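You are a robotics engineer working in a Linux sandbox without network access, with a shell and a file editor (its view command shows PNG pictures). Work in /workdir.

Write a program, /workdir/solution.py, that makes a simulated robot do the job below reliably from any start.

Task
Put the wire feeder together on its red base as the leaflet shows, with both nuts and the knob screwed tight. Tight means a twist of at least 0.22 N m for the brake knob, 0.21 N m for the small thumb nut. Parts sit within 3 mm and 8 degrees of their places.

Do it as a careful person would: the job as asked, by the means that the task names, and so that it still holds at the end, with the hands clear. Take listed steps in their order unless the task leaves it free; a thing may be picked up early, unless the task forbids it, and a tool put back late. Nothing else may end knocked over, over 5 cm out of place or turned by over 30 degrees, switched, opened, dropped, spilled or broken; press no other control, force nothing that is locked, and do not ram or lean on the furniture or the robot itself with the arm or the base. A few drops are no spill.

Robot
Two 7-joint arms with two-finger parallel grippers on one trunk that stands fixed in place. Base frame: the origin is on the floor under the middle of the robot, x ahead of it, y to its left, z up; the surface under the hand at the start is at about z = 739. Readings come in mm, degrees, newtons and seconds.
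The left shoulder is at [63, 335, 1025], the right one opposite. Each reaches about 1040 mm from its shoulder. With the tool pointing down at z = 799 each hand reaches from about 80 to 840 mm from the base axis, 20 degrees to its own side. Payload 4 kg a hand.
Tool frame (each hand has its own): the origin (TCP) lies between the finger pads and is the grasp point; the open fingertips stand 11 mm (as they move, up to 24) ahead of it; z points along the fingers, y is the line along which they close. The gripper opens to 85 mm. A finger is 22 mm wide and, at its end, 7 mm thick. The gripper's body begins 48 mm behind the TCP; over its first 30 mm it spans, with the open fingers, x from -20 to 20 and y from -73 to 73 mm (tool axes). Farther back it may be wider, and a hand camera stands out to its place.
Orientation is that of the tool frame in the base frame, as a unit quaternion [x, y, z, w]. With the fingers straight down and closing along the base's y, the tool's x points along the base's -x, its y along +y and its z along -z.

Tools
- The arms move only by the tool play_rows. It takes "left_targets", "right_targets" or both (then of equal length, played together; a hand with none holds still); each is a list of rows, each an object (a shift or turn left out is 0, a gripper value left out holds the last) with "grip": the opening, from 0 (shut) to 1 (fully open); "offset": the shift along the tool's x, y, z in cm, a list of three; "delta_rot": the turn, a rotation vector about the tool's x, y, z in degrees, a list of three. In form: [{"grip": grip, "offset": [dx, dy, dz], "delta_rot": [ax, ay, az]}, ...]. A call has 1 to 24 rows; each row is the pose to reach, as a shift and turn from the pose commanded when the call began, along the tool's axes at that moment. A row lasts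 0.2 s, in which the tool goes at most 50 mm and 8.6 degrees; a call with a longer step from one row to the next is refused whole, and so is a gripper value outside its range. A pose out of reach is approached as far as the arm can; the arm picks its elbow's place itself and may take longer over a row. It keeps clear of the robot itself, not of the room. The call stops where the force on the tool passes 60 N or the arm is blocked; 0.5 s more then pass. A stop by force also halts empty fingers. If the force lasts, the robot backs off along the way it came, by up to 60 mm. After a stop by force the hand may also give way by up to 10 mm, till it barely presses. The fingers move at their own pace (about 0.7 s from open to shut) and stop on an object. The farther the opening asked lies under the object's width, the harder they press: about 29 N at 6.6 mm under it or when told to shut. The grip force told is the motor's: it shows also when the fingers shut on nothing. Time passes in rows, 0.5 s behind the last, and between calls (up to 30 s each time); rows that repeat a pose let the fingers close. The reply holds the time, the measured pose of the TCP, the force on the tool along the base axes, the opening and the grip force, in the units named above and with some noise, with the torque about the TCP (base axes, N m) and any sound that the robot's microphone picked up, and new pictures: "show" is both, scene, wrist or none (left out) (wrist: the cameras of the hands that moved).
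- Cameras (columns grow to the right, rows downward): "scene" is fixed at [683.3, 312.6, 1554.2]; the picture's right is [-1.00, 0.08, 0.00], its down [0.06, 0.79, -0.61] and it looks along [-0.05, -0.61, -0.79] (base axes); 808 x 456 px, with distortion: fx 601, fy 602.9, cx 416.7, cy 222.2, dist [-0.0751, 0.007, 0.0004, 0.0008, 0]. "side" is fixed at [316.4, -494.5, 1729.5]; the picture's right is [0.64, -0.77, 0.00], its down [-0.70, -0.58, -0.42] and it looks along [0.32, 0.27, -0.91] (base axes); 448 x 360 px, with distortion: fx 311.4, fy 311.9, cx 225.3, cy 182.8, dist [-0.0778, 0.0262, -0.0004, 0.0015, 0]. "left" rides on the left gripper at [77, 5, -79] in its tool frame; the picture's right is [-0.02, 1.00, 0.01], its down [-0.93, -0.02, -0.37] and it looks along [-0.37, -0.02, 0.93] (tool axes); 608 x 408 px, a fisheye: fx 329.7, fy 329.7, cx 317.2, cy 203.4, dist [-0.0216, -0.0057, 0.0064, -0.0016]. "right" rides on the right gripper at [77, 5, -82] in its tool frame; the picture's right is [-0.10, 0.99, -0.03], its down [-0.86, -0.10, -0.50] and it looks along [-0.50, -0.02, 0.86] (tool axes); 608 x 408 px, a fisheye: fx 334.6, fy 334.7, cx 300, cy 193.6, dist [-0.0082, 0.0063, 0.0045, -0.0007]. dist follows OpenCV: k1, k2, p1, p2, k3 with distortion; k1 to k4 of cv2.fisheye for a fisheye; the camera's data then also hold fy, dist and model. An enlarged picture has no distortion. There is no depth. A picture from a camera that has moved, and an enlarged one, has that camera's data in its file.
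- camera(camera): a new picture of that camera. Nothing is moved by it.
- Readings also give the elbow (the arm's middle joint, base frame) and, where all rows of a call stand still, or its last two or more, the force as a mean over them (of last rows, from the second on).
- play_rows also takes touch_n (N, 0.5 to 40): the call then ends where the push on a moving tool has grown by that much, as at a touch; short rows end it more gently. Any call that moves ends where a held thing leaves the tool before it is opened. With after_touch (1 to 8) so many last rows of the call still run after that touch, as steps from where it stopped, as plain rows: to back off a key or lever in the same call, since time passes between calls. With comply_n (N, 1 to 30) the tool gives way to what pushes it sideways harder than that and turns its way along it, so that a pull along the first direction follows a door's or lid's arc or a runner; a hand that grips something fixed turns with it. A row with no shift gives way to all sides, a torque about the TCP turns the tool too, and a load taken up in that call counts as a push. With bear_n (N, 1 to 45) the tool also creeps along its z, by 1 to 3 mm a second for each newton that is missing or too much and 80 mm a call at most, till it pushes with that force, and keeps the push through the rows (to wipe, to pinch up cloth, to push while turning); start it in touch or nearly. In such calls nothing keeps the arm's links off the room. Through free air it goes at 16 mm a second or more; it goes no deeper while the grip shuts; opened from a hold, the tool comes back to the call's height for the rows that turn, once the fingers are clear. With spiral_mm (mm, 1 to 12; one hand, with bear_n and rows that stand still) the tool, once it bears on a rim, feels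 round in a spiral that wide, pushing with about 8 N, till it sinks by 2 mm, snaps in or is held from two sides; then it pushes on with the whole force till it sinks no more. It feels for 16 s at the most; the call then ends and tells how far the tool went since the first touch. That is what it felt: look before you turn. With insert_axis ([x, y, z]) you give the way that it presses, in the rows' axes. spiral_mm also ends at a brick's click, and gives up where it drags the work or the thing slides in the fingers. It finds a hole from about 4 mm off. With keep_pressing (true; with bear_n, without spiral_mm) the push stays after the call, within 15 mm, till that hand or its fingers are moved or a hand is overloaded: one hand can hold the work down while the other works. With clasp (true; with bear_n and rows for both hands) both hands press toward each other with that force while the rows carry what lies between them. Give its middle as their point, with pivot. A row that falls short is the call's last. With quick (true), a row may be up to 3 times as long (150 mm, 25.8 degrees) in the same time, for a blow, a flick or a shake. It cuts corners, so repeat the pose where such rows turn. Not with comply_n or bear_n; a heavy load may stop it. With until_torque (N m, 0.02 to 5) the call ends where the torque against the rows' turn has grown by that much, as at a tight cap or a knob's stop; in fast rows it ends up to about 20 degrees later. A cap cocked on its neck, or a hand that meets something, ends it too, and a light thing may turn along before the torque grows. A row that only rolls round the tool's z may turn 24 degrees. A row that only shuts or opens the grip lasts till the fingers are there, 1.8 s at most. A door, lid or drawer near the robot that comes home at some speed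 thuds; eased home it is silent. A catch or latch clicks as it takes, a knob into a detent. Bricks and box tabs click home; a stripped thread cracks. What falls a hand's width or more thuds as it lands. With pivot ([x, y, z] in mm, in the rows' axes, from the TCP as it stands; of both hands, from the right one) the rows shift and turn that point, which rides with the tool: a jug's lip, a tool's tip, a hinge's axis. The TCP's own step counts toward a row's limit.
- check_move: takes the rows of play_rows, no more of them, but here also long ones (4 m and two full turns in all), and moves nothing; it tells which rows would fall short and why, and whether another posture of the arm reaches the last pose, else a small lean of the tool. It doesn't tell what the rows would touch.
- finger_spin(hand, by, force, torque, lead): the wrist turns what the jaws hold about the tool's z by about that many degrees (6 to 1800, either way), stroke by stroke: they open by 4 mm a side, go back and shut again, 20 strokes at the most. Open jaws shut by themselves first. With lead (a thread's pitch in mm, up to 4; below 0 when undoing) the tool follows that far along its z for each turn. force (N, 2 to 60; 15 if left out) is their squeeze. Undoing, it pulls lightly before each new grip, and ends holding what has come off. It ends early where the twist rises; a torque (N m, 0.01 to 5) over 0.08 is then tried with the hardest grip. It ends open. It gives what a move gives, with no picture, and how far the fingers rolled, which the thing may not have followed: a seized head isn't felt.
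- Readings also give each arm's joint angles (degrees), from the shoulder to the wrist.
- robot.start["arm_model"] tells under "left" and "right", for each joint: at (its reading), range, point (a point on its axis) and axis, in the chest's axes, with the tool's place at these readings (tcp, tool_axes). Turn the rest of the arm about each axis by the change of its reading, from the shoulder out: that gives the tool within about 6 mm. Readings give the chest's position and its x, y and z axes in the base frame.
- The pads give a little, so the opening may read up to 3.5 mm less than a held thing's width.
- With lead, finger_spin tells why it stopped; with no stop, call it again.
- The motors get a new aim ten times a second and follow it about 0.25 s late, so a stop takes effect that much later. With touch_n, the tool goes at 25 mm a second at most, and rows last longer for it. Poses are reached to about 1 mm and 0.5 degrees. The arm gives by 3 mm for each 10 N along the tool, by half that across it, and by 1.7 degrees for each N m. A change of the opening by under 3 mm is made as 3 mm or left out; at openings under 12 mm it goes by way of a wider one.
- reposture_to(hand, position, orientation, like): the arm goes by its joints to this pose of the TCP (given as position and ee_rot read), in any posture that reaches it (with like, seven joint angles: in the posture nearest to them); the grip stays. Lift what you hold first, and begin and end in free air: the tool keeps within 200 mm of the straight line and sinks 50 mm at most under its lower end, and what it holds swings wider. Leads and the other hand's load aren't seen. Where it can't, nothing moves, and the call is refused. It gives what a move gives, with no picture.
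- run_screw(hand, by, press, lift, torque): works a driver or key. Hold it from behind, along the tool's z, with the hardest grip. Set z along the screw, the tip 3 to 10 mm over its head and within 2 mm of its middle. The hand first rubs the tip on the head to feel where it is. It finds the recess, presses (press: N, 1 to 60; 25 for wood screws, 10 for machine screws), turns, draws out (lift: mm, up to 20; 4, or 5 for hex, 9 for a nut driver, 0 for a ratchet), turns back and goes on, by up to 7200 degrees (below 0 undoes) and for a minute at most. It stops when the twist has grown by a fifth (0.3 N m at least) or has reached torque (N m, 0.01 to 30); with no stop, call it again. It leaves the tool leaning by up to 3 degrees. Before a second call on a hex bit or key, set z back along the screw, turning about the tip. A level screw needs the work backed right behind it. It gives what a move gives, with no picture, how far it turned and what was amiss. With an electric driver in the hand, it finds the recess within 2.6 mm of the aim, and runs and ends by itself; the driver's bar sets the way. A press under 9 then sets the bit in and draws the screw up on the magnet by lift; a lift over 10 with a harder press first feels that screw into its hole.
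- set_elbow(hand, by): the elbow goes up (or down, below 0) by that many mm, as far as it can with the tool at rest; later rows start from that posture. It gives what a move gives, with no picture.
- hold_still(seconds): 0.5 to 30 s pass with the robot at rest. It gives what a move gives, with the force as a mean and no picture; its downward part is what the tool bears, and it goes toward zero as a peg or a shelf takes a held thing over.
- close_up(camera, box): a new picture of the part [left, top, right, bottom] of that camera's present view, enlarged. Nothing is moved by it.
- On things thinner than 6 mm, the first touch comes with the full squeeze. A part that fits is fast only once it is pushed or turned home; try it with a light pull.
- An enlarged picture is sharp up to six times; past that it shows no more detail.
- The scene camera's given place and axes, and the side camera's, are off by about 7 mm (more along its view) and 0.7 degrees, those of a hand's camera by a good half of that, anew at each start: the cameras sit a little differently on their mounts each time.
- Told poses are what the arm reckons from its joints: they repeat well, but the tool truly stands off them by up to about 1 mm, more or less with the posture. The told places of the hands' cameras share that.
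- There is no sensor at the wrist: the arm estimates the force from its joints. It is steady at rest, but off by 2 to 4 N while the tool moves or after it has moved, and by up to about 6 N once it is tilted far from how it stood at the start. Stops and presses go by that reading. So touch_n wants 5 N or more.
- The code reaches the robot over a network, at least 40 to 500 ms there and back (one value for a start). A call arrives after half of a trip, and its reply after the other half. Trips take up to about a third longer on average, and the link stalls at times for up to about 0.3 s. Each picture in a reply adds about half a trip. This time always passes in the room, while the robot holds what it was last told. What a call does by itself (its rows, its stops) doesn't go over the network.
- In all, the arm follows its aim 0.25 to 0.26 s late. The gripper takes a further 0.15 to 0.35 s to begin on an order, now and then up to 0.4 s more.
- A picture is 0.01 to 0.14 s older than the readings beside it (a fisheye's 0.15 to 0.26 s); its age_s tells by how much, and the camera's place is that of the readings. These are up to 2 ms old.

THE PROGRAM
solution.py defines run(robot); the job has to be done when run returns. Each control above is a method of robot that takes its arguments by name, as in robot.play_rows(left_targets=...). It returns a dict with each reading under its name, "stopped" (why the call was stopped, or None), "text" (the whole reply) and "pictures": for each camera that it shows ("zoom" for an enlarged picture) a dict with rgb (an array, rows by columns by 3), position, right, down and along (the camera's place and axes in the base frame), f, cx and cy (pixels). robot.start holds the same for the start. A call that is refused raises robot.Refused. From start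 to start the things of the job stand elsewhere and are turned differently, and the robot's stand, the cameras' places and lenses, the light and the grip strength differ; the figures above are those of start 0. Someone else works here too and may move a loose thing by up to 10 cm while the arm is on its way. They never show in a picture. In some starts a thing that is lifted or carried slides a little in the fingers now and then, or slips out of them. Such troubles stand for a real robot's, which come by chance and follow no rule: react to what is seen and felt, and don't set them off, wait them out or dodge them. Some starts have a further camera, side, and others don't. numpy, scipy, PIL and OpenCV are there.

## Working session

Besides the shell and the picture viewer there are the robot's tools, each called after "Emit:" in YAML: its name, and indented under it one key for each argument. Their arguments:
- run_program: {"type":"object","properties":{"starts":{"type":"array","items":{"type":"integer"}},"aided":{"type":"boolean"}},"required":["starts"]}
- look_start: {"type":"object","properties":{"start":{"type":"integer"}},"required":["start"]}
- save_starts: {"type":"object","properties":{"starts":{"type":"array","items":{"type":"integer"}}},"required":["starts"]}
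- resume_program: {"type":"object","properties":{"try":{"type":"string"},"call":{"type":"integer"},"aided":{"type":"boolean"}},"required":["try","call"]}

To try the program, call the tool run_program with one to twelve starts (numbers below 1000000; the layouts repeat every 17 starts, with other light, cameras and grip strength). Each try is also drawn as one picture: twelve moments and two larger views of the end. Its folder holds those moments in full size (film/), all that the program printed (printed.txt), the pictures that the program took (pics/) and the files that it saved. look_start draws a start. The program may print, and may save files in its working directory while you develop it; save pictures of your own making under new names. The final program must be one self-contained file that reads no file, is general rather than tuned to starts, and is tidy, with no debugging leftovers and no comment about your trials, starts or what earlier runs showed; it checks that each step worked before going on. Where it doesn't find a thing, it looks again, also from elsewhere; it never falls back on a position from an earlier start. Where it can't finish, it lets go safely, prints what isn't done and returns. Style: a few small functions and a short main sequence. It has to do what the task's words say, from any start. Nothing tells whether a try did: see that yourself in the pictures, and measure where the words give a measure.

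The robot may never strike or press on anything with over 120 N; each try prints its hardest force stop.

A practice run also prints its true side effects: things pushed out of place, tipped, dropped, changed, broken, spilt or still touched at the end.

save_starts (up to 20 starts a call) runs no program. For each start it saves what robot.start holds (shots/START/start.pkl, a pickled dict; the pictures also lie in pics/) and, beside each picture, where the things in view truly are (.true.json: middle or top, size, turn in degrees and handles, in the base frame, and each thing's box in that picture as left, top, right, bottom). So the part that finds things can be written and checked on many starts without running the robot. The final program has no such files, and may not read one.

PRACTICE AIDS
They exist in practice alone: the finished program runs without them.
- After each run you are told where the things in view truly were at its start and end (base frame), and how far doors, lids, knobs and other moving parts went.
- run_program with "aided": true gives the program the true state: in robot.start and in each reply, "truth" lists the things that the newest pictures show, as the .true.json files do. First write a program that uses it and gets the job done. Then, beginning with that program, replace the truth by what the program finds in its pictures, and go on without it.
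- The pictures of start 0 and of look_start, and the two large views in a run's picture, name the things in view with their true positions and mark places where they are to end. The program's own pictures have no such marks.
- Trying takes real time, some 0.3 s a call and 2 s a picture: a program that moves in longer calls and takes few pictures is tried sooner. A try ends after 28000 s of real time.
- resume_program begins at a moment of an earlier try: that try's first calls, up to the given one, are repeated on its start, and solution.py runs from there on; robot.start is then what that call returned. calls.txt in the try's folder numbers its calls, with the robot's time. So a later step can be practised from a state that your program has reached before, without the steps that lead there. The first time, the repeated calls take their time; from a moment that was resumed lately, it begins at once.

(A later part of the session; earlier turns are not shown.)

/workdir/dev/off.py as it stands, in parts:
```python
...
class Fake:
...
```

```bash
cd /workdir && ls -la . dev src runs && for f in src/*.py; do echo "=== $f"; cat $f; done
```

```text
.:
total 60
drwxr-xr-x  9 agent agent  4096 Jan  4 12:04 .
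drwxr-xr-x 22 root  root   4096 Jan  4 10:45 ..
drwxr-xr-x  2 agent agent  4096 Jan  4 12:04 dev
drwxr-xr-x  2 agent agent  4096 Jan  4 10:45 pics
drwxr-xr-x 15 agent agent  4096 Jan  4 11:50 runs
drwxr-xr-x 31 agent agent  4096 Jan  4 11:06 shots
-rw-r--r--  1 agent agent 17018 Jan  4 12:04 solution.py
drwxr-xr-x  2 agent agent  4096 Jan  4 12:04 src
drwxr-xr-x  3 agent agent  4096 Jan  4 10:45 start0
drwxr-xr-x  2 agent agent  4096 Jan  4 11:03 view

dev:
total 88
drwxr-xr-x 2 agent agent  4096 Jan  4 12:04 .
drwxr-xr-x 9 agent agent  4096 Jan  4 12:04 ..
-rw-r--r-- 1 agent agent  1641 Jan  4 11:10 ba0.py
-rw-r--r-- 1 agent agent  2506 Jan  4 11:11 ba1.py
-rwxr-xr-x 1 agent agent   133 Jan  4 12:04 build.sh
-rw-r--r-- 1 agent agent   408 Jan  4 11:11 cal0.npy
-rw-r--r-- 1 agent agent  2080 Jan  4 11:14 dims.py
-rw-r--r-- 1 agent agent  2268 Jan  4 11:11 fitlib.py
-rw-r--r-- 1 agent agent  1388 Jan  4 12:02 knurl.py
-rw-r--r-- 1 agent agent  3097 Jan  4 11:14 mech.py
-rw-r--r-- 1 agent agent   643 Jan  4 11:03 mont.py
-rw-r--r-- 1 agent agent  1048 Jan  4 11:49 nutz.py
-rw-r--r-- 1 agent agent   834 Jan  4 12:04 off.py
-rw-r--r-- 1 agent agent   863 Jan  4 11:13 parts0.pkl
-rw-r--r-- 1 agent agent  4663 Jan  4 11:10 probe_lib.py
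-rw-r--r-- 1 agent agent 17018 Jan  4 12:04 sol.py
-rw-r--r-- 1 agent agent   243 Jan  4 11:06 truth.py

runs:
total 60
drwxr-xr-x 15 agent agent 4096 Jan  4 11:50 .
drwxr-xr-x  9 agent agent 4096 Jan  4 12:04 ..
drwxr-xr-x  4 agent agent 4096 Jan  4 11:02 002_start0
drwxr-xr-x  4 agent agent 4096 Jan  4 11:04 003_start0
drwxr-xr-x  4 agent agent 4096 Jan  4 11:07 005_start1
drwxr-xr-x  4 agent agent 4096 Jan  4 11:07 005_start13
drwxr-xr-x  4 agent agent 4096 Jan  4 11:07 005_start3
drwxr-xr-x  4 agent agent 4096 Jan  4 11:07 005_start7
drwxr-xr-x  4 agent agent 4096 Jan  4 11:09 006_start0
drwxr-xr-x  4 agent agent 4096 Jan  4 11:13 007_start0
drwxr-xr-x  4 agent agent 4096 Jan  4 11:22 008_start0
drwxr-xr-x  4 agent agent 4096 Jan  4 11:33 009_start0
drwxr-xr-x  4 agent agent 4096 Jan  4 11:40 010_start0
drwxr-xr-x  4 agent agent 4096 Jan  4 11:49 011_start0
drwxr-xr-x  4 agent agent 4096 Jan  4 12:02 012_start0

src:
total 36
drwxr-xr-x 2 agent agent 4096 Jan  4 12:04 .
drwxr-xr-x 9 agent agent 4096 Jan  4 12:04 ..
-rw-r--r-- 1 agent agent 2300 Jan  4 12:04 10_geometry.py
-rw-r--r-- 1 agent agent  578 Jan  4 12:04 20_kit.py
-rw-r--r-- 1 agent agent 4851 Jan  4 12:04 30_view.py
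-rw-r--r-- 1 agent agent 5734 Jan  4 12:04 40_hand.py
-rw-r--r-- 1 agent agent 3555 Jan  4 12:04 50_base.py
=== src/10_geometry.py
"""Assembles the wire feeder on its red base, in the order of the leaflet.

Lengths are in mm and angles in degrees; a pose is a 4 x 4 matrix in the robot's base frame.
The kit is described at its nominal size; the pose of a thing also holds the kit's measured scale.
"""
import itertools
import math
from dataclasses import dataclass

import cv2
import numpy as np
from numpy.linalg import inv, norm
from scipy.optimize import least_squares
from scipy.spatial import cKDTree
from scipy.spatial.transform import Rotation


class Setback(Exception):
    """A step did not work out; it may be tried again after a new look."""


# ---------------------------------------------------------------- geometry

def pose(shift=(0, 0, 0), turn=(0, 0, 0), scale=1.0):
    T = np.eye(4)
    T[:3, :3] = scale * cv2.Rodrigues(np.radians(np.array(turn, float)))[0]
    T[:3, 3] = shift
    return T


def moved(T, points):
    return np.asarray(points, float) @ T[:3, :3].T + T[:3, 3]


def nudged(T, shift=(0, 0, 0), turn=(0, 0, 0), scale=1.0):
    """T shifted, and turned about its own origin, along the base axes."""
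    return pose(T[:3, 3] + shift, turn, scale) @ pose(-T[:3, 3]) @ T


def at_height(T, z):
    return nudged(T, (0, 0, z - T[2, 3]))


def bearing(v):
    return math.degrees(math.atan2(v[1], v[0]))


def wrapped(angle):
    return (angle + 180) % 360 - 180


def unit(v):
    return v / norm(v, axis=-1, keepdims=True)


def tool_pose(position, heading, tilt=0.0):
    """Fingers down, the camera on the side of `heading`, the fingers then swung that way by `tilt`."""
    return pose(position, (0, 0, heading)) @ pose(turn=(180, 0, 0)) @ pose(turn=(0, tilt, 0))


def lathe(*rings, at=(0, 0)):
    """Points of upright circles, each given as (radius, height)."""
    a = np.linspace(0, 2 * np.pi, 48, endpoint=False)
    return np.concatenate([np.c_[at[0] + r * np.cos(a), at[1] + r * np.sin(a), 0 * a + z] for r, z in rings])


def block(x, y, z):
    return np.array(list(itertools.product(x, y, z)), float)


def filled(corners, step):
    """Points all over the faces of a block."""
    low, high = corners.min(0), corners.max(0)
    grid = block(*(np.linspace(a, b, math.ceil((b - a) / step) + 1) for a, b in zip(low, high)))
    return grid[((grid == low) | (grid == high)).any(1)]


=== src/20_kit.py
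# ---------------------------------------------------------------- the kit

TABLE_GUESS = 739.0
PLATE_TOP = 10.0
PLATE = block((-137.2, 137.2), (-44.65, 44.65), (2.8, 9.8))
PINS = [(-2.75 + 20 * i, -11.5 if i % 2 else 11.5) for i in range(5)]
POSTS = [(-14.75, -22.0), (89.25, -22.0)]
SOCKETS = [(-46.75, 0.0), (121.25, 0.0)]
SPINDLE = (-94.75, 0.0)
SOCKET_WALLS = [block((x - 9.3, x + 9.3), (-12.3, 12.3), (9.8, 19.8)) for x, _ in SOCKETS]
SHOULDERS = [lathe((6, 33), at=at) for at in POSTS]
BASE_OUTLINES = [(PLATE, 1)] + [(solid, -1) for solid in SOCKET_WALLS + SHOULDERS]


=== src/30_view.py
# ---------------------------------------------------------------- pictures

def camera_pose(picture):
    T = pose(picture["position"])
    T[:3, :3] = Rotation.from_matrix(np.c_[picture["right"], picture["down"], picture["along"]]).as_matrix()
    return T


def redness(rgb):
    return (rgb[..., 0] - rgb[..., 1]) / (rgb[..., 0] + rgb[..., 1] + 20)


class View:
    """An enlarged picture of a hand's camera."""

    def __init__(self, hand, picture):
        self.hand, self.told = hand, camera_pose(picture)
        self.rgb = cv2.GaussianBlur(picture["rgb"].astype(np.float32), (0, 0), 0.7)
        self.K = np.array([[picture["f"], 0, picture["cx"]], [0, picture["f"], picture["cy"]], [0, 0, 1]])
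        self.tool = self.told @ inv(hand.mount)
        self.clear = np.zeros(self.rgb.shape[:2], np.uint8)
        self.clear[4:-4, 4:-4] = 1
        for solid in finger_blocks(hand.width):
            middle = solid.mean(0)
            corners = self.pixels(moved(self.tool, solid + hand.doubt * np.sign(solid - middle)))
            cv2.fillConvexPoly(self.clear, cv2.convexHull(corners.clip(-3e4, 3e4).astype(np.int32)), 0)

    @property
    def T(self):
        return self.told @ self.hand.correction

    def pixels(self, points):
        p = moved(inv(self.T), points) @ self.K.T
        return p[..., :2] / np.maximum(p[..., 2:], 1)

    def from_plane(self, z):
        """The homography from (x, y) at height z to pixels."""
        P = self.K @ inv(self.T)[:3]
        return np.c_[P[:, :2], P[:, 2] * z + P[:, 3]]

    def colours(self, uv):
        return cv2.remap(self.rgb, uv.astype(np.float32), None, cv2.INTER_LINEAR, borderMode=cv2.BORDER_REPLICATE)

    def shows(self, uv):
        u, v = uv.clip(0, np.array(self.clear.shape[::-1]) - 1).astype(int).T
        return self.clear[v, u] > 0

    def outline(self, T, solid):
        """Points of a convex solid along its outline, with the outline's outward normals in the picture."""
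        uv = self.pixels(moved(T, solid))
        i = cv2.convexHull(uv.astype(np.float32), returnPoints=False)[:, 0]
        j = np.roll(i, -1)
        side = uv[j] - uv[i]
        length = norm(side, axis=1) + 1e-9
        ends = np.cumsum(length)
        way = np.linspace(0, ends[-1], int(np.clip(ends[-1] / 5, 24, 240)), endpoint=False)
        k = np.searchsorted(ends, way, side="right")
        rest = ((ends[k] - way) / length[k])[:, None]
        points = solid[i[k]] * rest + solid[j[k]] * (1 - rest)
        seen = self.shows(self.pixels(moved(T, points)))
        return points[seen], (np.c_[side[k, 1], -side[k, 0]] / length[k, None])[seen]

    def edges(self, uv, normals, reach, red_inside):
        """How far along each normal the best edge lies (NaN: none); red_inside is 1, -1, or 0 for any edge."""
        t = np.arange(-reach - 3, reach + 4)
        rgb = self.colours(uv[:, None] + normals[:, None] * t[:, None])
        slope = norm(rgb[:, 3:-1] - rgb[:, 1:-3], axis=2)
        before, here, after = slope[:, :-2], slope[:, 1:-1], slope[:, 2:]
        merit = np.sqrt(here)
        if red_inside:
            merit = red_inside * (redness(rgb[:, 1:-5]) - redness(rgb[:, 5:-1])) - 0.1
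        merit = merit * (here >= np.maximum(before, after)) * (here > 6) * np.exp(-0.5 * (t[3:-3] / reach) ** 2)
        exact = t[3:-3] + 0.5 * (before - after) / np.minimum(before - 2 * here + after, -1e-6)
        return np.where(merit.max(1) > 0, exact[np.arange(len(uv)), merit.argmax(1)], np.nan)


def fit_outlines(views, outlines, place, slack, reaches):
    """Adjusts the parameters of place(x) till the outlines lie on edges in all views.

    `slack` is how far each parameter may be expected to go from zero.
    Returns the pose and the share of each outline that lies on an edge.
    """
    x, slack = np.zeros(len(slack)), np.array(slack, float)

    def misses(x):
        T = place(x)
        return [((view.pixels(moved(T, points)) - found) * normals).sum(1) for view, points, normals, found, _ in pairs]

    for reach in reaches:
        T, pairs = place(x), []
        for view, (number, (solid, red_inside)) in itertools.product(views, enumerate(outlines)):
            points, normals = view.outline(T, solid)
            if len(points):
                uv = view.pixels(moved(T, points))
                found = uv + normals * view.edges(uv, normals, reach, red_inside)[:, None]
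                pairs.append((view, points, normals, found, number))
        x = least_squares(lambda x: np.nan_to_num(np.concatenate(misses(x) + [x / slack])), x,
                          loss="cauchy", f_scale=reach / 5, x_scale=slack, max_nfev=15).x
    hits = np.zeros((len(outlines), 2))
    for pair, miss in zip(pairs, misses(x)):
        hits[pair[-1]] += (abs(miss) < 0.6 * reaches[-1]).sum(), len(miss)
    return place(x), hits[:, 0] / np.maximum(hits[:, 1], 1)


=== src/40_hand.py
# ---------------------------------------------------------------- the arms

UPPER_ARM, FOREARM, WRIST_TO_TCP = 420.8, 314.4, 309.5
FULLY_OPEN = 85.0


def fingertip(width):
    """How far ahead of the TCP the fingertips are at this opening."""
    return math.sqrt(57.5 ** 2 - (width / 2 - 5.5) ** 2) - 33.1


def finger_blocks(width):
    w, tip = width / 2, fingertip(width)
    one = [block((-11, 11), (w, w + 7), (tip - 38, tip)),
           block((-8, 8), (w + 7, w + 13), (tip - 38, tip - 6)),
           block((-15, 15), (w, w + 31), (tip - 60, tip - 38)),
           block((-20, 20), (0, max(64, w + 31)), (-90, min(tip - 60, -48)))]
    return one + [solid * (1, -1, 1) for solid in one]


def hand_points(width):
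    """Points all over the fingers, the gripper's body, its cameras and the wrist."""
    body = [block((-38, 38), (-38, 38), (-340, -90)), block((-54, -32), (-20, 20), (-119, -81)),
            block((38, 100), (-19, 19), (-120, -78)), block((38, 76), (-47, 47), (-168, -133))]
    return np.concatenate([filled(solid, 3.5 if solid[:, 2].max() > 0 else 14) for solid in finger_blocks(width) + body])


class Hand:
    def __init__(self, robot, side):
        self.robot, self.side, self.sign = robot, side, 1 if side == "left" else -1
        self.shoulder = np.array([60.0, 330.0 * self.sign, robot.start["chest position"][2]])
        self.note(robot.start)
        self.aim = self.T
        self.lens = robot.start["pictures"][side]
        self.mount = inv(self.T) @ camera_pose(self.lens)
        self.correction, self.doubt = np.eye(4), 7.0

    def note(self, reply):
        self.T = pose(reply[self.side + "_position"])
        self.T[:3, :3] = Rotation.from_quat(reply[self.side + "_ee_rot"]).as_matrix()
        self.width, self.joints = reply[self.side + "_width"], np.array(reply[self.side + "_joint angles"])
        self.twist, self.stopped = reply[self.side + "_ft_torque"][2], reply["stopped"]

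    def posture(self, T):
        """The joint angles for a tool pose with the elbow straight up, or None if it is out of reach."""
        arm = moved(T, (0, 0, -WRIST_TO_TCP)) - self.shoulder
        span, swing = norm(arm), bearing(arm)
        if not 270 < span < 726:
            return None
        lift = math.degrees(math.acos(arm[2] / span)
                            - math.acos((UPPER_ARM ** 2 + span ** 2 - FOREARM ** 2) / (2 * UPPER_ARM * span)))
        elbow = math.degrees(math.acos((span ** 2 - UPPER_ARM ** 2 - FOREARM ** 2) / (2 * UPPER_ARM * FOREARM)))
        R = pose(turn=(0, -lift - elbow, 0)) @ pose(turn=(0, 0, -swing)) @ T
        roll = (bearing(R[:, 2]) + 90) % 180 - 90
        R = pose(turn=(0, 0, -roll)) @ R
        bend, spin = bearing((R[2, 2], R[0, 2])), bearing((-R[1, 1], -R[1, 0]))
        if abs(bend) > 110 or abs(spin) > 150:
            return None
        return np.array([-self.sign * swing, lift, 0, elbow, self.sign * roll, bend, self.sign * spin])

    def tool_at(self, joints):
        a, b, c, d, e, f, g = joints * (-self.sign, 1, self.sign, 1, self.sign, 1, self.sign)
        T = pose(self.shoulder)
        for roll, bend, length in ((a, b, UPPER_ARM), (c, d, FOREARM), (e, f, WRIST_TO_TCP)):
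            T = T @ pose(turn=(0, 0, roll)) @ pose(turn=(0, bend, 0)) @ pose((0, 0, length))
        return T @ pose(turn=(0, 0, g + 180))

    def outward(self, point):
        return bearing(np.asarray(point)[:2] - self.shoulder[:2])

    def swing_to(self, T):
        """A long move, made by the joints so that the elbow stays up and off the walls."""
        self.note(self.robot.reposture_to(
            hand=self.side, position=T[:3, 3].tolist(), like=self.posture(T).tolist(),
            orientation=Rotation.from_matrix(T[:3, :3]).as_quat().tolist()))
        self.aim = self.T if self.stopped else T

    def play(self, rows, **options):
        self.note(self.robot.play_rows(**{self.side + "_targets": rows}, **options))
        step = pose(10 * np.array(rows[-1].get("offset", (0, 0, 0))), rows[-1].get("delta_rot", (0, 0, 0)))
        self.aim = self.T if self.stopped else self.aim @ step

    def glide_to(self, T, step=25.0, rest=0, **options):
        """A short straight move."""
        way = inv(self.aim) @ T
        shift, turn = way[:3, 3], Rotation.from_matrix(way[:3, :3]).as_rotvec(degrees=True)
        count = int(np.clip(math.ceil(max(norm(shift) / step, norm(turn) / 6)), 1, 24 - rest))
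        shares = np.minimum(np.arange(1, count + rest + 1) / count, 1)
        self.play([{"offset": (shift * s / 10).round(2).tolist(), "delta_rot": (turn * s).round(1).tolist()}
                   for s in shares], **options)

    def grip(self, width):
        self.play([{"grip": min(float(width) / FULLY_OPEN, 1.0)}])

    def look(self, points):
        """An enlarged picture of these points, taken once the arm is at rest."""
        self.note(self.robot.hold_still(seconds=0.5))
        p = moved(inv(self.T @ self.mount @ self.correction), points)
        off_axis = norm(p[:, :2], axis=1, keepdims=True) + 1e-9
        uv = (self.lens["cx"], self.lens["cy"]) + self.lens["f"] * p[:, :2] / off_axis * np.arctan2(off_axis, p[:, 2:])
        size = np.array(self.lens["rgb"].shape[1::-1])
        low = np.clip(uv.min(0), 0, size - 60)
        box = np.r_[low, np.clip(uv.max(0), low + 60, size)]
        return View(self, self.robot.close_up(camera=self.side, box=box.astype(int).tolist())["pictures"]["zoom"])

    def viewpoint(self, target, distance, heading, tilt):
        """The tool pose that has the target this far from the camera, in the part of its view free of fingers."""
        T = tool_pose(target, heading, tilt)
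        return T @ pose(-self.mount[:3, 3] - distance * unit(np.array([-0.22, 0, 1])))


=== src/50_base.py
# ---------------------------------------------------------------- finding the base

MAP_CORNER, MAP_SIZE = np.array([200, -860]), (1000, 1400)


def flattened(view, z):
    """The picture laid onto the level z as a map of one pixel a mm, and where that map is valid."""
    H = view.from_plane(z) @ np.array([[1, 0, MAP_CORNER[0]], [0, 1, MAP_CORNER[1]], [0, 0, 1.0]])
    rgb = cv2.warpPerspective(view.rgb, H, MAP_SIZE, flags=cv2.WARP_INVERSE_MAP | cv2.INTER_LINEAR,
                              borderMode=cv2.BORDER_REPLICATE)
    return rgb, cv2.warpPerspective(view.clear, H, MAP_SIZE, flags=cv2.WARP_INVERSE_MAP | cv2.INTER_NEAREST)


def scan_table(hand, variant):
    """Overlapping pictures of the whole work area; each variant takes them from other places."""
    views, columns = [], list(enumerate(np.linspace(-1, 1, 7)))
    for x_eye, x_target, row in ((400, 500, columns), (540, 820, columns[::-1])):
        for number, across in row:
            stagger = 35 * (-1) ** (number + variant)
            eye = np.array([x_eye + stagger, -30 + 250 * across, TABLE_GUESS + 450 + 30 * (variant % 3)])
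            target = np.array([x_target, -130 + 470 * across, TABLE_GUESS])
            sight = target - eye
            tilt = 12 + math.degrees(math.acos(-unit(sight)[2]))
            T = hand.viewpoint(target, norm(sight), bearing(sight), tilt)
            if hand.posture(T) is not None:
                hand.swing_to(T)
                views.append(hand.look(eye + unit(sight) + 0.55 * np.r_[T[:3, :2].T, -T[:3, :2].T] * [[0.7], [1], [0.7], [1]]))
    return views


def spot_base(views):
    """The place, direction (but for a half turn) and scale of the long red plate."""
    maps = [flattened(view, TABLE_GUESS + PLATE_TOP) for view in views]
    red = sum((redness(rgb) - np.median(redness(rgb)[valid > 0]) > 0.16) * valid for rgb, valid in maps)
    mask = (red > 0.5 * sum(valid for _, valid in maps)).astype(np.uint8)
    found = []
    for contour in cv2.findContours(mask, cv2.RETR_EXTERNAL, cv2.CHAIN_APPROX_SIMPLE)[0]:
        middle, (a, b), angle = cv2.minAreaRect(contour)
        if 220 < max(a, b) < 340 and 65 < min(a, b) < 125:
            guess = pose((*(MAP_CORNER + middle), TABLE_GUESS), (0, 0, angle + 90 * (b > a)), max(a, b) / 275)
            found.append((cv2.contourArea(contour) / (a * b), guess))
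    if not found:
        raise Setback("the red base is not in sight")
    return max(found, key=lambda item: item[0])[1]


def find_base(views):
    guess = spot_base(views)
    fits = [fit_outlines(views, BASE_OUTLINES, lambda x: nudged(guess, x[:3], (0, 0, flip + x[3]), 1 + x[4]),
                         (10, 10, 10, 5, 0.05), (20, 12, 8)) for flip in (0, 180)]
    return max(fits, key=lambda fit: fit[1].sum())[0]


def calibrate(hand, base):
    """Looks at the base from all sides, and finds how the camera truly sits and where the base is."""
    middle, views = moved(base, (0, 0, PLATE_TOP)), []
    for turn, tilt in ((135, 0), (45, 0), (0, 55), (-45, 0), (-135, 0)):
        hand.swing_to(hand.viewpoint(middle, 270, hand.outward(middle) + turn, tilt))
        views.append(hand.look(moved(base, PLATE * 1.1)))

    def place(x):
        hand.correction = pose(x[5:8], x[8:])
        return nudged(base, x[:3], (0, 0, x[3]), 1 + x[4])

    base, support = fit_outlines(views, BASE_OUTLINES, place, (10, 10, 10, 5, 0.05, 5, 5, 5, 1, 1, 1), (30, 16, 8, 4, 3))
    if support[:3].min() < 0.5:
        raise Setback("the pictures of the base do not agree")
    hand.doubt = 0.7
    return base
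```

```bash
cd /workdir && for f in dev/build.sh dev/off.py dev/mont.py dev/truth.py dev/mech.py; do echo "=== $f"; cat $f; done
```

```text
=== dev/build.sh
#!/bin/sh
# usage: build.sh [extra files appended after src]
cd /workdir; cat src/*.py > dev/sol.py; cat src/*.py "$@" > solution.py
=== dev/off.py
import sys,glob,json,pickle,time; sys.path.insert(0,'/workdir/dev')
from sol import *; from mont import mont; from truth import truth
from PIL import Image
np.set_printoptions(suppress=True,linewidth=220,precision=2)
def pic(f):
    c=json.load(open(f[:-4]+'.json')); c['rgb']=np.array(Image.open(f).convert('RGB')); return c
class Fake:
    def __init__(s,n): s.start=pickle.load(open(f'/workdir/shots/{n}/start.pkl','rb'))
def bgr(a): return np.clip(a,0,255).astype(np.uint8)[...,::-1].copy()
def draw(v,T,solids,im=None,col=(255,255,0)):
    im=bgr(v.rgb*(0.6+0.4*v.clear[...,None])) if im is None else im
    for s in solids:
        for p in v.pixels(moved(T,v.outline(T,s)[0])): cv2.circle(im,(int(p[0]+.5),int(p[1]+.5)),1,col,-1)
    return im
def small(im,k): return cv2.resize(im,None,fx=k,fy=k,interpolation=cv2.INTER_AREA)
=== dev/mont.py
import sys, numpy as np, cv2
def mont(ims,nc):
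    h=max(i.shape[0] for i in ims); w=max(i.shape[1] for i in ims)
    nr=(len(ims)+nc-1)//nc
    M=np.zeros((nr*h,nc*w,3),np.uint8)
    for k,i in enumerate(ims): M[k//nc*h:k//nc*h+i.shape[0],k%nc*w:k%nc*w+i.shape[1]]=i
    return M
if __name__=='__main__':
    out,nc,sc=sys.argv[1],int(sys.argv[2]),float(sys.argv[3])
    ims=[]
    for f in sys.argv[4:]:
        i=cv2.imread(f); i=cv2.resize(i,None,fx=sc,fy=sc,interpolation=cv2.INTER_AREA if sc<1 else cv2.INTER_CUBIC)
        cv2.putText(i,f.split('/')[-1][:-4],(2,12),0,0.4,(0,255,255),1); ims.append(i)
    cv2.imwrite(out,mont(ims,nc))
=== dev/truth.py
import json,glob
def truth(s):
    T={}
    for f in glob.glob(f'/workdir/shots/{s}/pics/*.true.json'):
        for t in json.load(open(f))['things']:
            T[(t['name'],tuple(t['centre']))]=t
    return [t for k,t in sorted(T.items())]
=== dev/mech.py
import numpy as np, cv2, math
from scipy.spatial.transform import Rotation as Rot
from numpy.linalg import inv, norm
np.set_printoptions(suppress=True,linewidth=200,precision=2)
def pose(p=(0,0,0),rv=(0,0,0)):
    T=np.eye(4); T[:3,:3]=cv2.Rodrigues(np.radians(np.array(rv,float)))[0]; T[:3,3]=p; return T
def moved(T,P): return np.asarray(P,float)@T[:3,:3].T+T[:3,3]
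def tool(p,heading,tilt=0): return pose(p,(0,0,heading))@pose(rv=(180,0,0))@pose(rv=(0,tilt,0))
def tip(w): return math.sqrt(57.5**2-(w/2-5.5)**2)-33.1
class Hand:
    def __init__(s,robot,side):
        s.robot,s.side=robot,side; s.sign=1 if side=='left' else -1; s.shoulder=np.array([60,330*s.sign,1024.6]); s.note(robot.start)
        c=robot.start['pictures'].get(side) or robot.camera(camera=side)['pictures'][side]; s.lens=c; C=np.eye(4); C[:3]=np.c_[c['right'],c['down'],c['along'],c['position']]; s.mount=inv(s.T)@C
    def note(s,o):
        s.o=o; s.T=np.eye(4); s.T[:3,:3]=Rot.from_quat(o[s.side+'_ee_rot']).as_matrix(); s.T[:3,3]=o[s.side+'_position']; s.w=o[s.side+'_width']; return o
    def say(s,tag):
        o=s.o; extra=[l for l in o['text'].split('\n') if not l.startswith(('left_','right_','chest','time','right joints','left joints'))]
        print(tag,o['time'],s.T[:3,3],'w',s.w,o[s.side+'_gripper_force'],'F',o[s.side+'_wrist_force'],o[s.side+'_ft_torque'][2],'q',np.round(o[s.side+'_joint angles']).astype(int),*extra)
    def posture(s,T):
        d=moved(T,[0,0,-309.5])-s.shoulder; D=min(norm(d),735); az=math.degrees(math.atan2(d[1],d[0]))
        q4=180-math.degrees(math.acos((420.8**2+314.4**2-D*D)/(2*420.8*314.4)))
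        q2=math.degrees(math.acos(d[2]/norm(d))-math.acos((420.8**2+D*D-314.4**2)/(2*420.8*D)))
        a,q6,b=Rot.from_matrix((inv(pose(rv=(0,0,az))@pose(rv=(0,q2+q4,0)))@T)[:3,:3]).as_euler('ZYZ',degrees=True)
        if abs(a)>90: a,q6,b=a%360-180,-q6,b+180
        return [-s.sign*az,q2,0,q4,s.sign*a,q6,s.sign*(b%360-180)]
    def az(s,p): return math.degrees(math.atan2(p[1]-s.shoulder[1],p[0]-60))
    def travel(s,T):
        return s.note(s.robot.reposture_to(hand=s.side,position=T[:3,3].tolist(),orientation=Rot.from_matrix(T[:3,:3]).as_quat().tolist(),like=[float(v) for v in s.posture(T)]))
    def rows(s,rows,**kw): return s.note(s.robot.play_rows(**{s.side+'_targets':rows},**kw))
    def glide(s,T,step=30,rest=0,**kw):
        D=inv(s.T)@T; rv=Rot.from_matrix(D[:3,:3]).as_rotvec(degrees=True); n=max(1,math.ceil(norm(D[:3,3])/step),math.ceil(norm(rv)/8))
        return s.rows([dict(offset=(D[:3,3]/10*min(1,k/n)).tolist(),delta_rot=(rv*min(1,k/n)).tolist()) for k in range(1,n+rest+1)],**kw)
    def grip(s,w): return s.rows([dict(grip=min(1,w/85))])
    def look(s,P):
        q=moved(inv(s.T@s.mount),P); r=np.hypot(q[:,0],q[:,1]); uv=q[:,:2]*(s.lens['f']*np.arctan2(r,q[:,2])/r)[:,None]+[s.lens['cx'],s.lens['cy']]
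        box=np.clip(np.r_[uv.min(0),uv.max(0)],0,[608,408,608,408])
        return s.robot.close_up(camera=s.side,box=[int(v) for v in box])
def cube(p,r,h=0): return np.array([[i*r,j*r,k*h] for i in(-1,1) for j in(-1,1) for k in (0,1)])+p
```

View /workdir/start0/pics/000_scene.png

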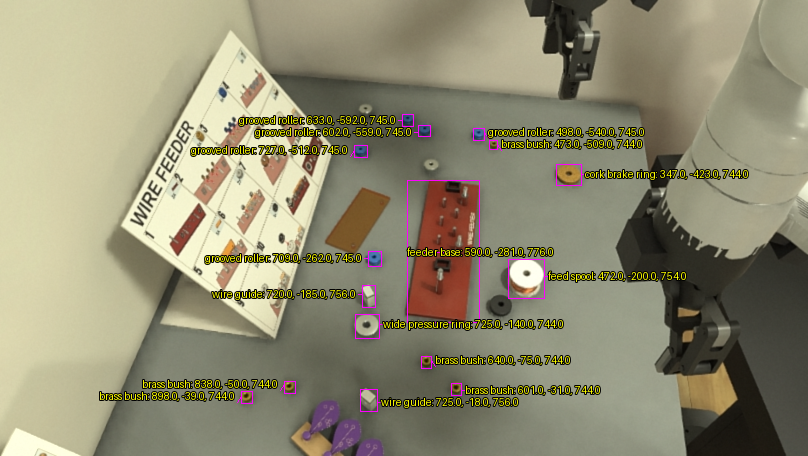

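```bash
cd /workdir && ls view shots | head -120; nproc; free -g; cat shots/0/pics/*scene.true.json | head -60
```

```text
shots:
0
1
10
100
1001
11
12
123456
13
14
15
16
17
18
19
2
20
3
34
35
4
5
5002
51
6
7
77777
8
9

view:
a.png
b.png
m0.png
m1.png
m2.png
2
               total        used        free      shared  buff/cache   available
Mem:               3           0           3           0           0           3
Swap:              0           0           0
{"time_s": 0.0, "things": [{"name": "feeder base", "centre": [590.0, -281.0, 776.0], "size": [277.0, 91.0, 73.0], "yaw": -102.0, "tilt": 0, "foot_top_z": [739.0, 812.0], "box": [407, 180, 479, 322]}, {"name": "cork brake ring", "centre": [347.0, -423.0, 744.0], "size": [44.0, 44.0, 9.0], "yaw": 24.0, "tilt": 0, "foot_top_z": [739.0, 748.0], "box": [556, 164, 581, 185]}, {"name": "feed spool", "centre": [472.0, -200.0, 754.0], "size": [52.0, 52.0, 30.0], "yaw": 144.0, "tilt": 0, "foot_top_z": [739.0, 770.0], "box": [508, 259, 544, 298]}, {"name": "wide pressure ring", "centre": [725.0, -140.0, 744.0], "size": [36.0, 36.0, 9.0], "yaw": -93.0, "tilt": 0, "foot_top_z": [739.0, 748.0], "box": [355, 314, 379, 338]}, {"name": "brass bush", "centre": [898.0, -39.0, 744.0], "size": [14.0, 14.0, 10.0], "yaw": 69.0, "tilt": 0, "foot_top_z": [739.0, 749.0], "box": [241, 391, 252, 403]}, {"name": "grooved roller", "centre": [709.0, -262.0, 745.0], "size": [22.0, 22.0, 12.0], "yaw": -45.0, "tilt": 0, "foot_top_z": [739.0, 751.0], "box": [368, 251, 381, 266]}, {"name": "brass bush", "centre": [601.0, -31.0, 744.0], "size": [14.0, 14.0, 10.0], "yaw": 10.0, "tilt": 0, "foot_top_z": [739.0, 749.0], "box": [451, 383, 461, 395]}, {"name": "grooved roller", "centre": [727.0, -512.0, 745.0], "size": [22.0, 22.0, 12.0], "yaw": 156.0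, "tilt": 0, "foot_top_z": [739.0, 751.0], "box": [354, 145, 367, 157]}, {"name": "brass bush", "centre": [640.0, -75.0, 744.0], "size": [14.0, 14.0, 10.0], "yaw": 81.0, "tilt": 0, "foot_top_z": [739.0, 749.0], "box": [421, 356, 431, 368]}, {"name": "grooved roller", "centre": [633.0, -592.0, 745.0], "size": [22.0, 22.0, 12.0], "yaw": 120.0, "tilt": 0, "foot_top_z": [739.0, 751.0], "box": [402, 114, 413, 126]}, {"name": "brass bush", "centre": [473.0, -509.0, 744.0], "size": [14.0, 14.0, 10.0], "yaw": -50.0, "tilt": 0, "foot_top_z": [739.0, 749.0], "box": [489, 140, 497, 149]}, {"name": "grooved roller", "centre": [602.0, -559.0, 745.0], "size": [22.0, 22.0, 12.0], "yaw": -139.0, "tilt": 0, "foot_top_z": [739.0, 751.0], "box": [418, 125, 430, 136]}, {"name": "brass bush", "centre": [838.0, -50.0, 744.0], "size": [14.0, 14.0, 10.0], "yaw": -97.0, "tilt": 0, "foot_top_z": [739.0, 749.0], "box": [284, 381, 295, 393]}, {"name": "grooved roller", "centre": [498.0, -540.0, 745.0], "size": [22.0, 22.0, 12.0], "yaw": 80.0, "tilt": 0, "foot_top_z": [739.0, 751.0], "box": [473, 128, 484, 140]}, {"name": "wire guide", "centre": [725.0, -18.0, 756.0], "size": [12.0, 18.0, 34.0], "yaw": 47.0, "tilt": 0, "foot_top_z": [739.0, 774.0], "box": [360, 389, 377, 411]}, {"name": "wire guide", "centre": [720.0, -185.0, 756.0], "size": [12.0, 18.0, 34.0], "yaw": -156.0, "tilt": 0, "foot_top_z": [739.0, 774.0], "box": [362, 285, 375, 307]}]}
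```

```bash
cd /workdir && python3 dev/mont.py view/a.png 3 0.62 $(for s in 0 1 2 3 4 5 6 7 8; do echo shots/$s/pics/*scene.png; done) && python3 dev/mont.py view/b.png 3 0.62 $(for s in 9 10 11 12 13 14 15 16; do echo shots/$s/pics/*scene.png; done) && python3 - <<'E'
import sys; sys.path.insert(0,'dev')
from off import *
for s in list(range(21))+[34,35,51,100,1001,5002,77777,123456]:
    st=Fake(s).start
    print(s,np.round(st['left_position']),np.round(st['left_joint angles']),np.round(st['right_position']),np.round(st['right_joint angles']),np.round(st['right_elbow']),list(st['pictures']))
E
```

```text
0 [ 456.   62. 1097.] [ 33.  23.  -1.  68.   0.  89. 146.] [ 459. -292. 1092.] [-42.  27. -75.  83.  26.  89. 148.] [ 194. -463. 1401.] ['scene', 'right', 'left', 'side']
1 [ 376.  -13. 1017.] [ 49.  23.   3.  83.  -1.  74. 134.] [ 436. -451. 1104.] [  29.   17.   65.   85.  -15.   88. -145.] [ 174. -276. 1426.] ['scene', 'right', 'left', 'side']
2 [ 376.  -10. 1017.] [ 39.  23. -12.  83.   5.  74. 129.] [ 403. -494. 1096.] [  -3.    9.   28.   88.   -4.   84. -149.] [ 130. -340. 1440.] ['scene', 'right', 'left', 'side']
3 [512. 183. 990.] [ -7.  31. -41.  83.  20.  73. 144.] [ 409. -209. 1081.] [-28.  16. -61.  90.  14.  82. 146.] [ 154. -390. 1431.] ['scene', 'right', 'left', 'side']
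4 [ 489.  535. 1030.] [  -1.   26.   40.   81.  -17.   79. -139.] [ 493. -448.  998.] [  24.   30.   63.   90.  -28.   76. -138.] [ 262. -249. 1385.] ['scene', 'right', 'left', 'side']
5 [ 376.   15. 1041.] [ 45.  19.   1.  84.  -0.  77. 136.] [ 486. -379. 1042.] [  36.   25.   64.   88.  -23.   81. -150.] [ 214. -230. 1404.] ['scene', 'right', 'left', 'side']
6 [ 443.  121. 1057.] [  3.  22. -38.  82.  13.  80. 139.] [ 403. -222. 1105.] [-18.  10. -42.  88.   6.  85. 156.] [ 120. -357. 1440.] ['scene', 'right', 'left', 'side']
7 [ 540.   58. 1072.] [ 21.  36. -19.  53.  11.  92. 144.] [ 518. -367. 1020.] [  35.   32.   66.   86.  -29.   81. -148.] [ 251. -207. 1379.] ['scene', 'right', 'left', 'side']
8 [ 543.  -17. 1076.] [ 33.  43.  -8.  38.   6. 100. 142.] [ 478. -507. 1012.] [   4.   24.   40.   87.  -16.   74. -142.] [ 235. -326. 1407.] ['scene', 'right', 'left', 'side']
9 [ 449.  102. 1061.] [ 13.  22. -26.  79.   9.  81. 141.] [ 510. -365. 1038.] [  37.   30.   68.   85.  -28.   84. -149.] [ 239. -208. 1385.] ['scene', 'right', 'left', 'side']
10 [ 455.   64. 1083.] [ 23.  24. -17.  71.   7.  86. 141.] [ 498. -381. 1039.] [  37.   30.   70.   87.  -28.   83. -146.] [ 236. -211. 1388.] ['scene', 'right', 'left', 'side']
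11 [ 373.  -46. 1026.] [ 55.  26.   7.  77.  -3.  78. 133.] [ 327. -434. 1001.] [-134.  -37.  -71.  114.  -35.   82. -107.] [ 231. -138. 1358.] ['scene', 'right', 'left', 'side']
12 [ 375.  -34. 1081.] [ 50.  23.   1.  70.  -0.  86. 131.] [ 257. -382. 1082.] [ -79.  -22.  -39.  111.  -14.   86. -137.] [  22. -173. 1413.] ['scene', 'right', 'left', 'side']
13 [ 375.  -24. 1053.] [ 57.  23.  13.  77.  -5.  81. 136.] [ 454. -610. 1008.] [ -23.   26.   20.   81.   -9.   74. -137.] [ 229. -407. 1403.] ['scene', 'right', 'left', 'side']
14 [ 376.   17. 1048.] [ 28.  21. -24.  82.   8.  79. 128.] [ 477. -404. 1045.] [  38.   29.   76.   89.  -28.   84. -141.] [ 231. -211. 1390.] ['scene', 'right', 'left', 'side']
15 [ 544.  -13. 1081.] [ 35.  42.  -0.  38.   0. 100. 145.] [ 395. -488. 1024.] [   8.   11.   41.  101.   -8.   71. -146.] [ 147. -324. 1437.] ['scene', 'right', 'left', 'side']
16 [ 376.  -20. 1043.] [ 58.  23.  15.  79.  -6.  79. 138.] [ 451. -520. 1084.] [   3.   19.   42.   80.  -13.   85. -142.] [ 202. -329. 1421.] ['scene', 'right', 'left', 'side']
17 [ 449.   96. 1082.] [ 15.  22. -24.  75.   9.  85. 142.] [ 519. -436. 1032.] [  24.   32.   64.   82.  -29.   84. -141.] [ 272. -244. 1378.] ['scene', 'right', 'left', 'side']
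18 [ 512.  480. 1011.] [  13.   30.   51.   83.  -23.   78. -141.] [ 422. -518. 1078.] [   8.   16.   48.   86.  -12.   83. -140.] [ 180. -320. 1428.] ['scene', 'right', 'left', 'side']
19 [ 374.  -35. 1004.] [ 47.  26.  -3.  81.   1.  73. 130.] [ 412. -493. 1096.] [  -1.   11.   30.   87.   -5.   84. -149.] [ 140. -338. 1438.] ['scene', 'right', 'left', 'side']
20 [ 485.  246. 1062.] [-23.  25. -52.  82.  20.  83. 151.] [ 482. -249. 1068.] [-16.  21. -38.  82.  13.  82. 157.] [ 198. -376. 1420.] ['scene', 'right', 'left', 'side']
34 [458.  41. 996.] [ 28.  28. -13.  80.   6.  73. 139.] [ 505. -372. 1031.] [  37.   31.   69.   87.  -29.   82. -147.] [ 241. -206. 1384.] ['scene', 'right', 'left', 'side']
35 [ 376.   -8. 1020.] [ 49.  22.   3.  84.  -1.  74. 134.] [ 401. -485. 1068.] [  16.   11.   50.   94.   -9.   79. -145.] [ 145. -313. 1437.] ['scene', 'right', 'left', 'side']
51 [ 452.   80. 1068.] [ 19.  23. -21.  75.   8.  83. 141.] [ 480. -404. 1003.] [  33.   27.   65.   94.  -26.   75. -144.] [ 231. -230. 1396.] ['scene', 'right', 'left', 'side']
100 [ 376.    8. 1035.] [ 47.  20.   3.  84.  -1.  76. 136.] [ 359. -478. 1093.] [  -4.    3.   24.   95.   -1.   82. -152.] [  81. -337. 1445.] ['scene', 'right', 'left', 'side']
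1001 [ 376.  -17. 1058.] [ 56.  22.  14.  77.  -5.  82. 137.] [ 272. -371. 1069.] [ -83.  -22.  -45.  112.  -16.   84. -139.] [  32. -171. 1413.] ['scene', 'right', 'left', 'side']
5002 [ 453.   76. 1084.] [ 20.  23. -21.  72.   8.  86. 141.] [ 453. -388. 1075.] [  44.   22.   76.   89.  -22.   86. -147.] [ 187. -223. 1412.] ['scene', 'right', 'left', 'side']
77777 [ 544.    5. 1072.] [ 34.  40.  -0.  44.   0.  96. 146.] [ 458. -428. 1018.] [  31.   24.   65.   95.  -22.   76. -142.] [ 213. -248. 1408.] ['scene', 'right', 'left', 'side']
123456 [ 376.   -3. 1054.] [ 31.  23. -24.  78.   9.  81. 126.] [ 443. -513. 1039.] [   0.   18.   36.   89.  -11.   76. -143.] [ 194. -336. 1424.] ['scene', 'right', 'left', 'side']
```

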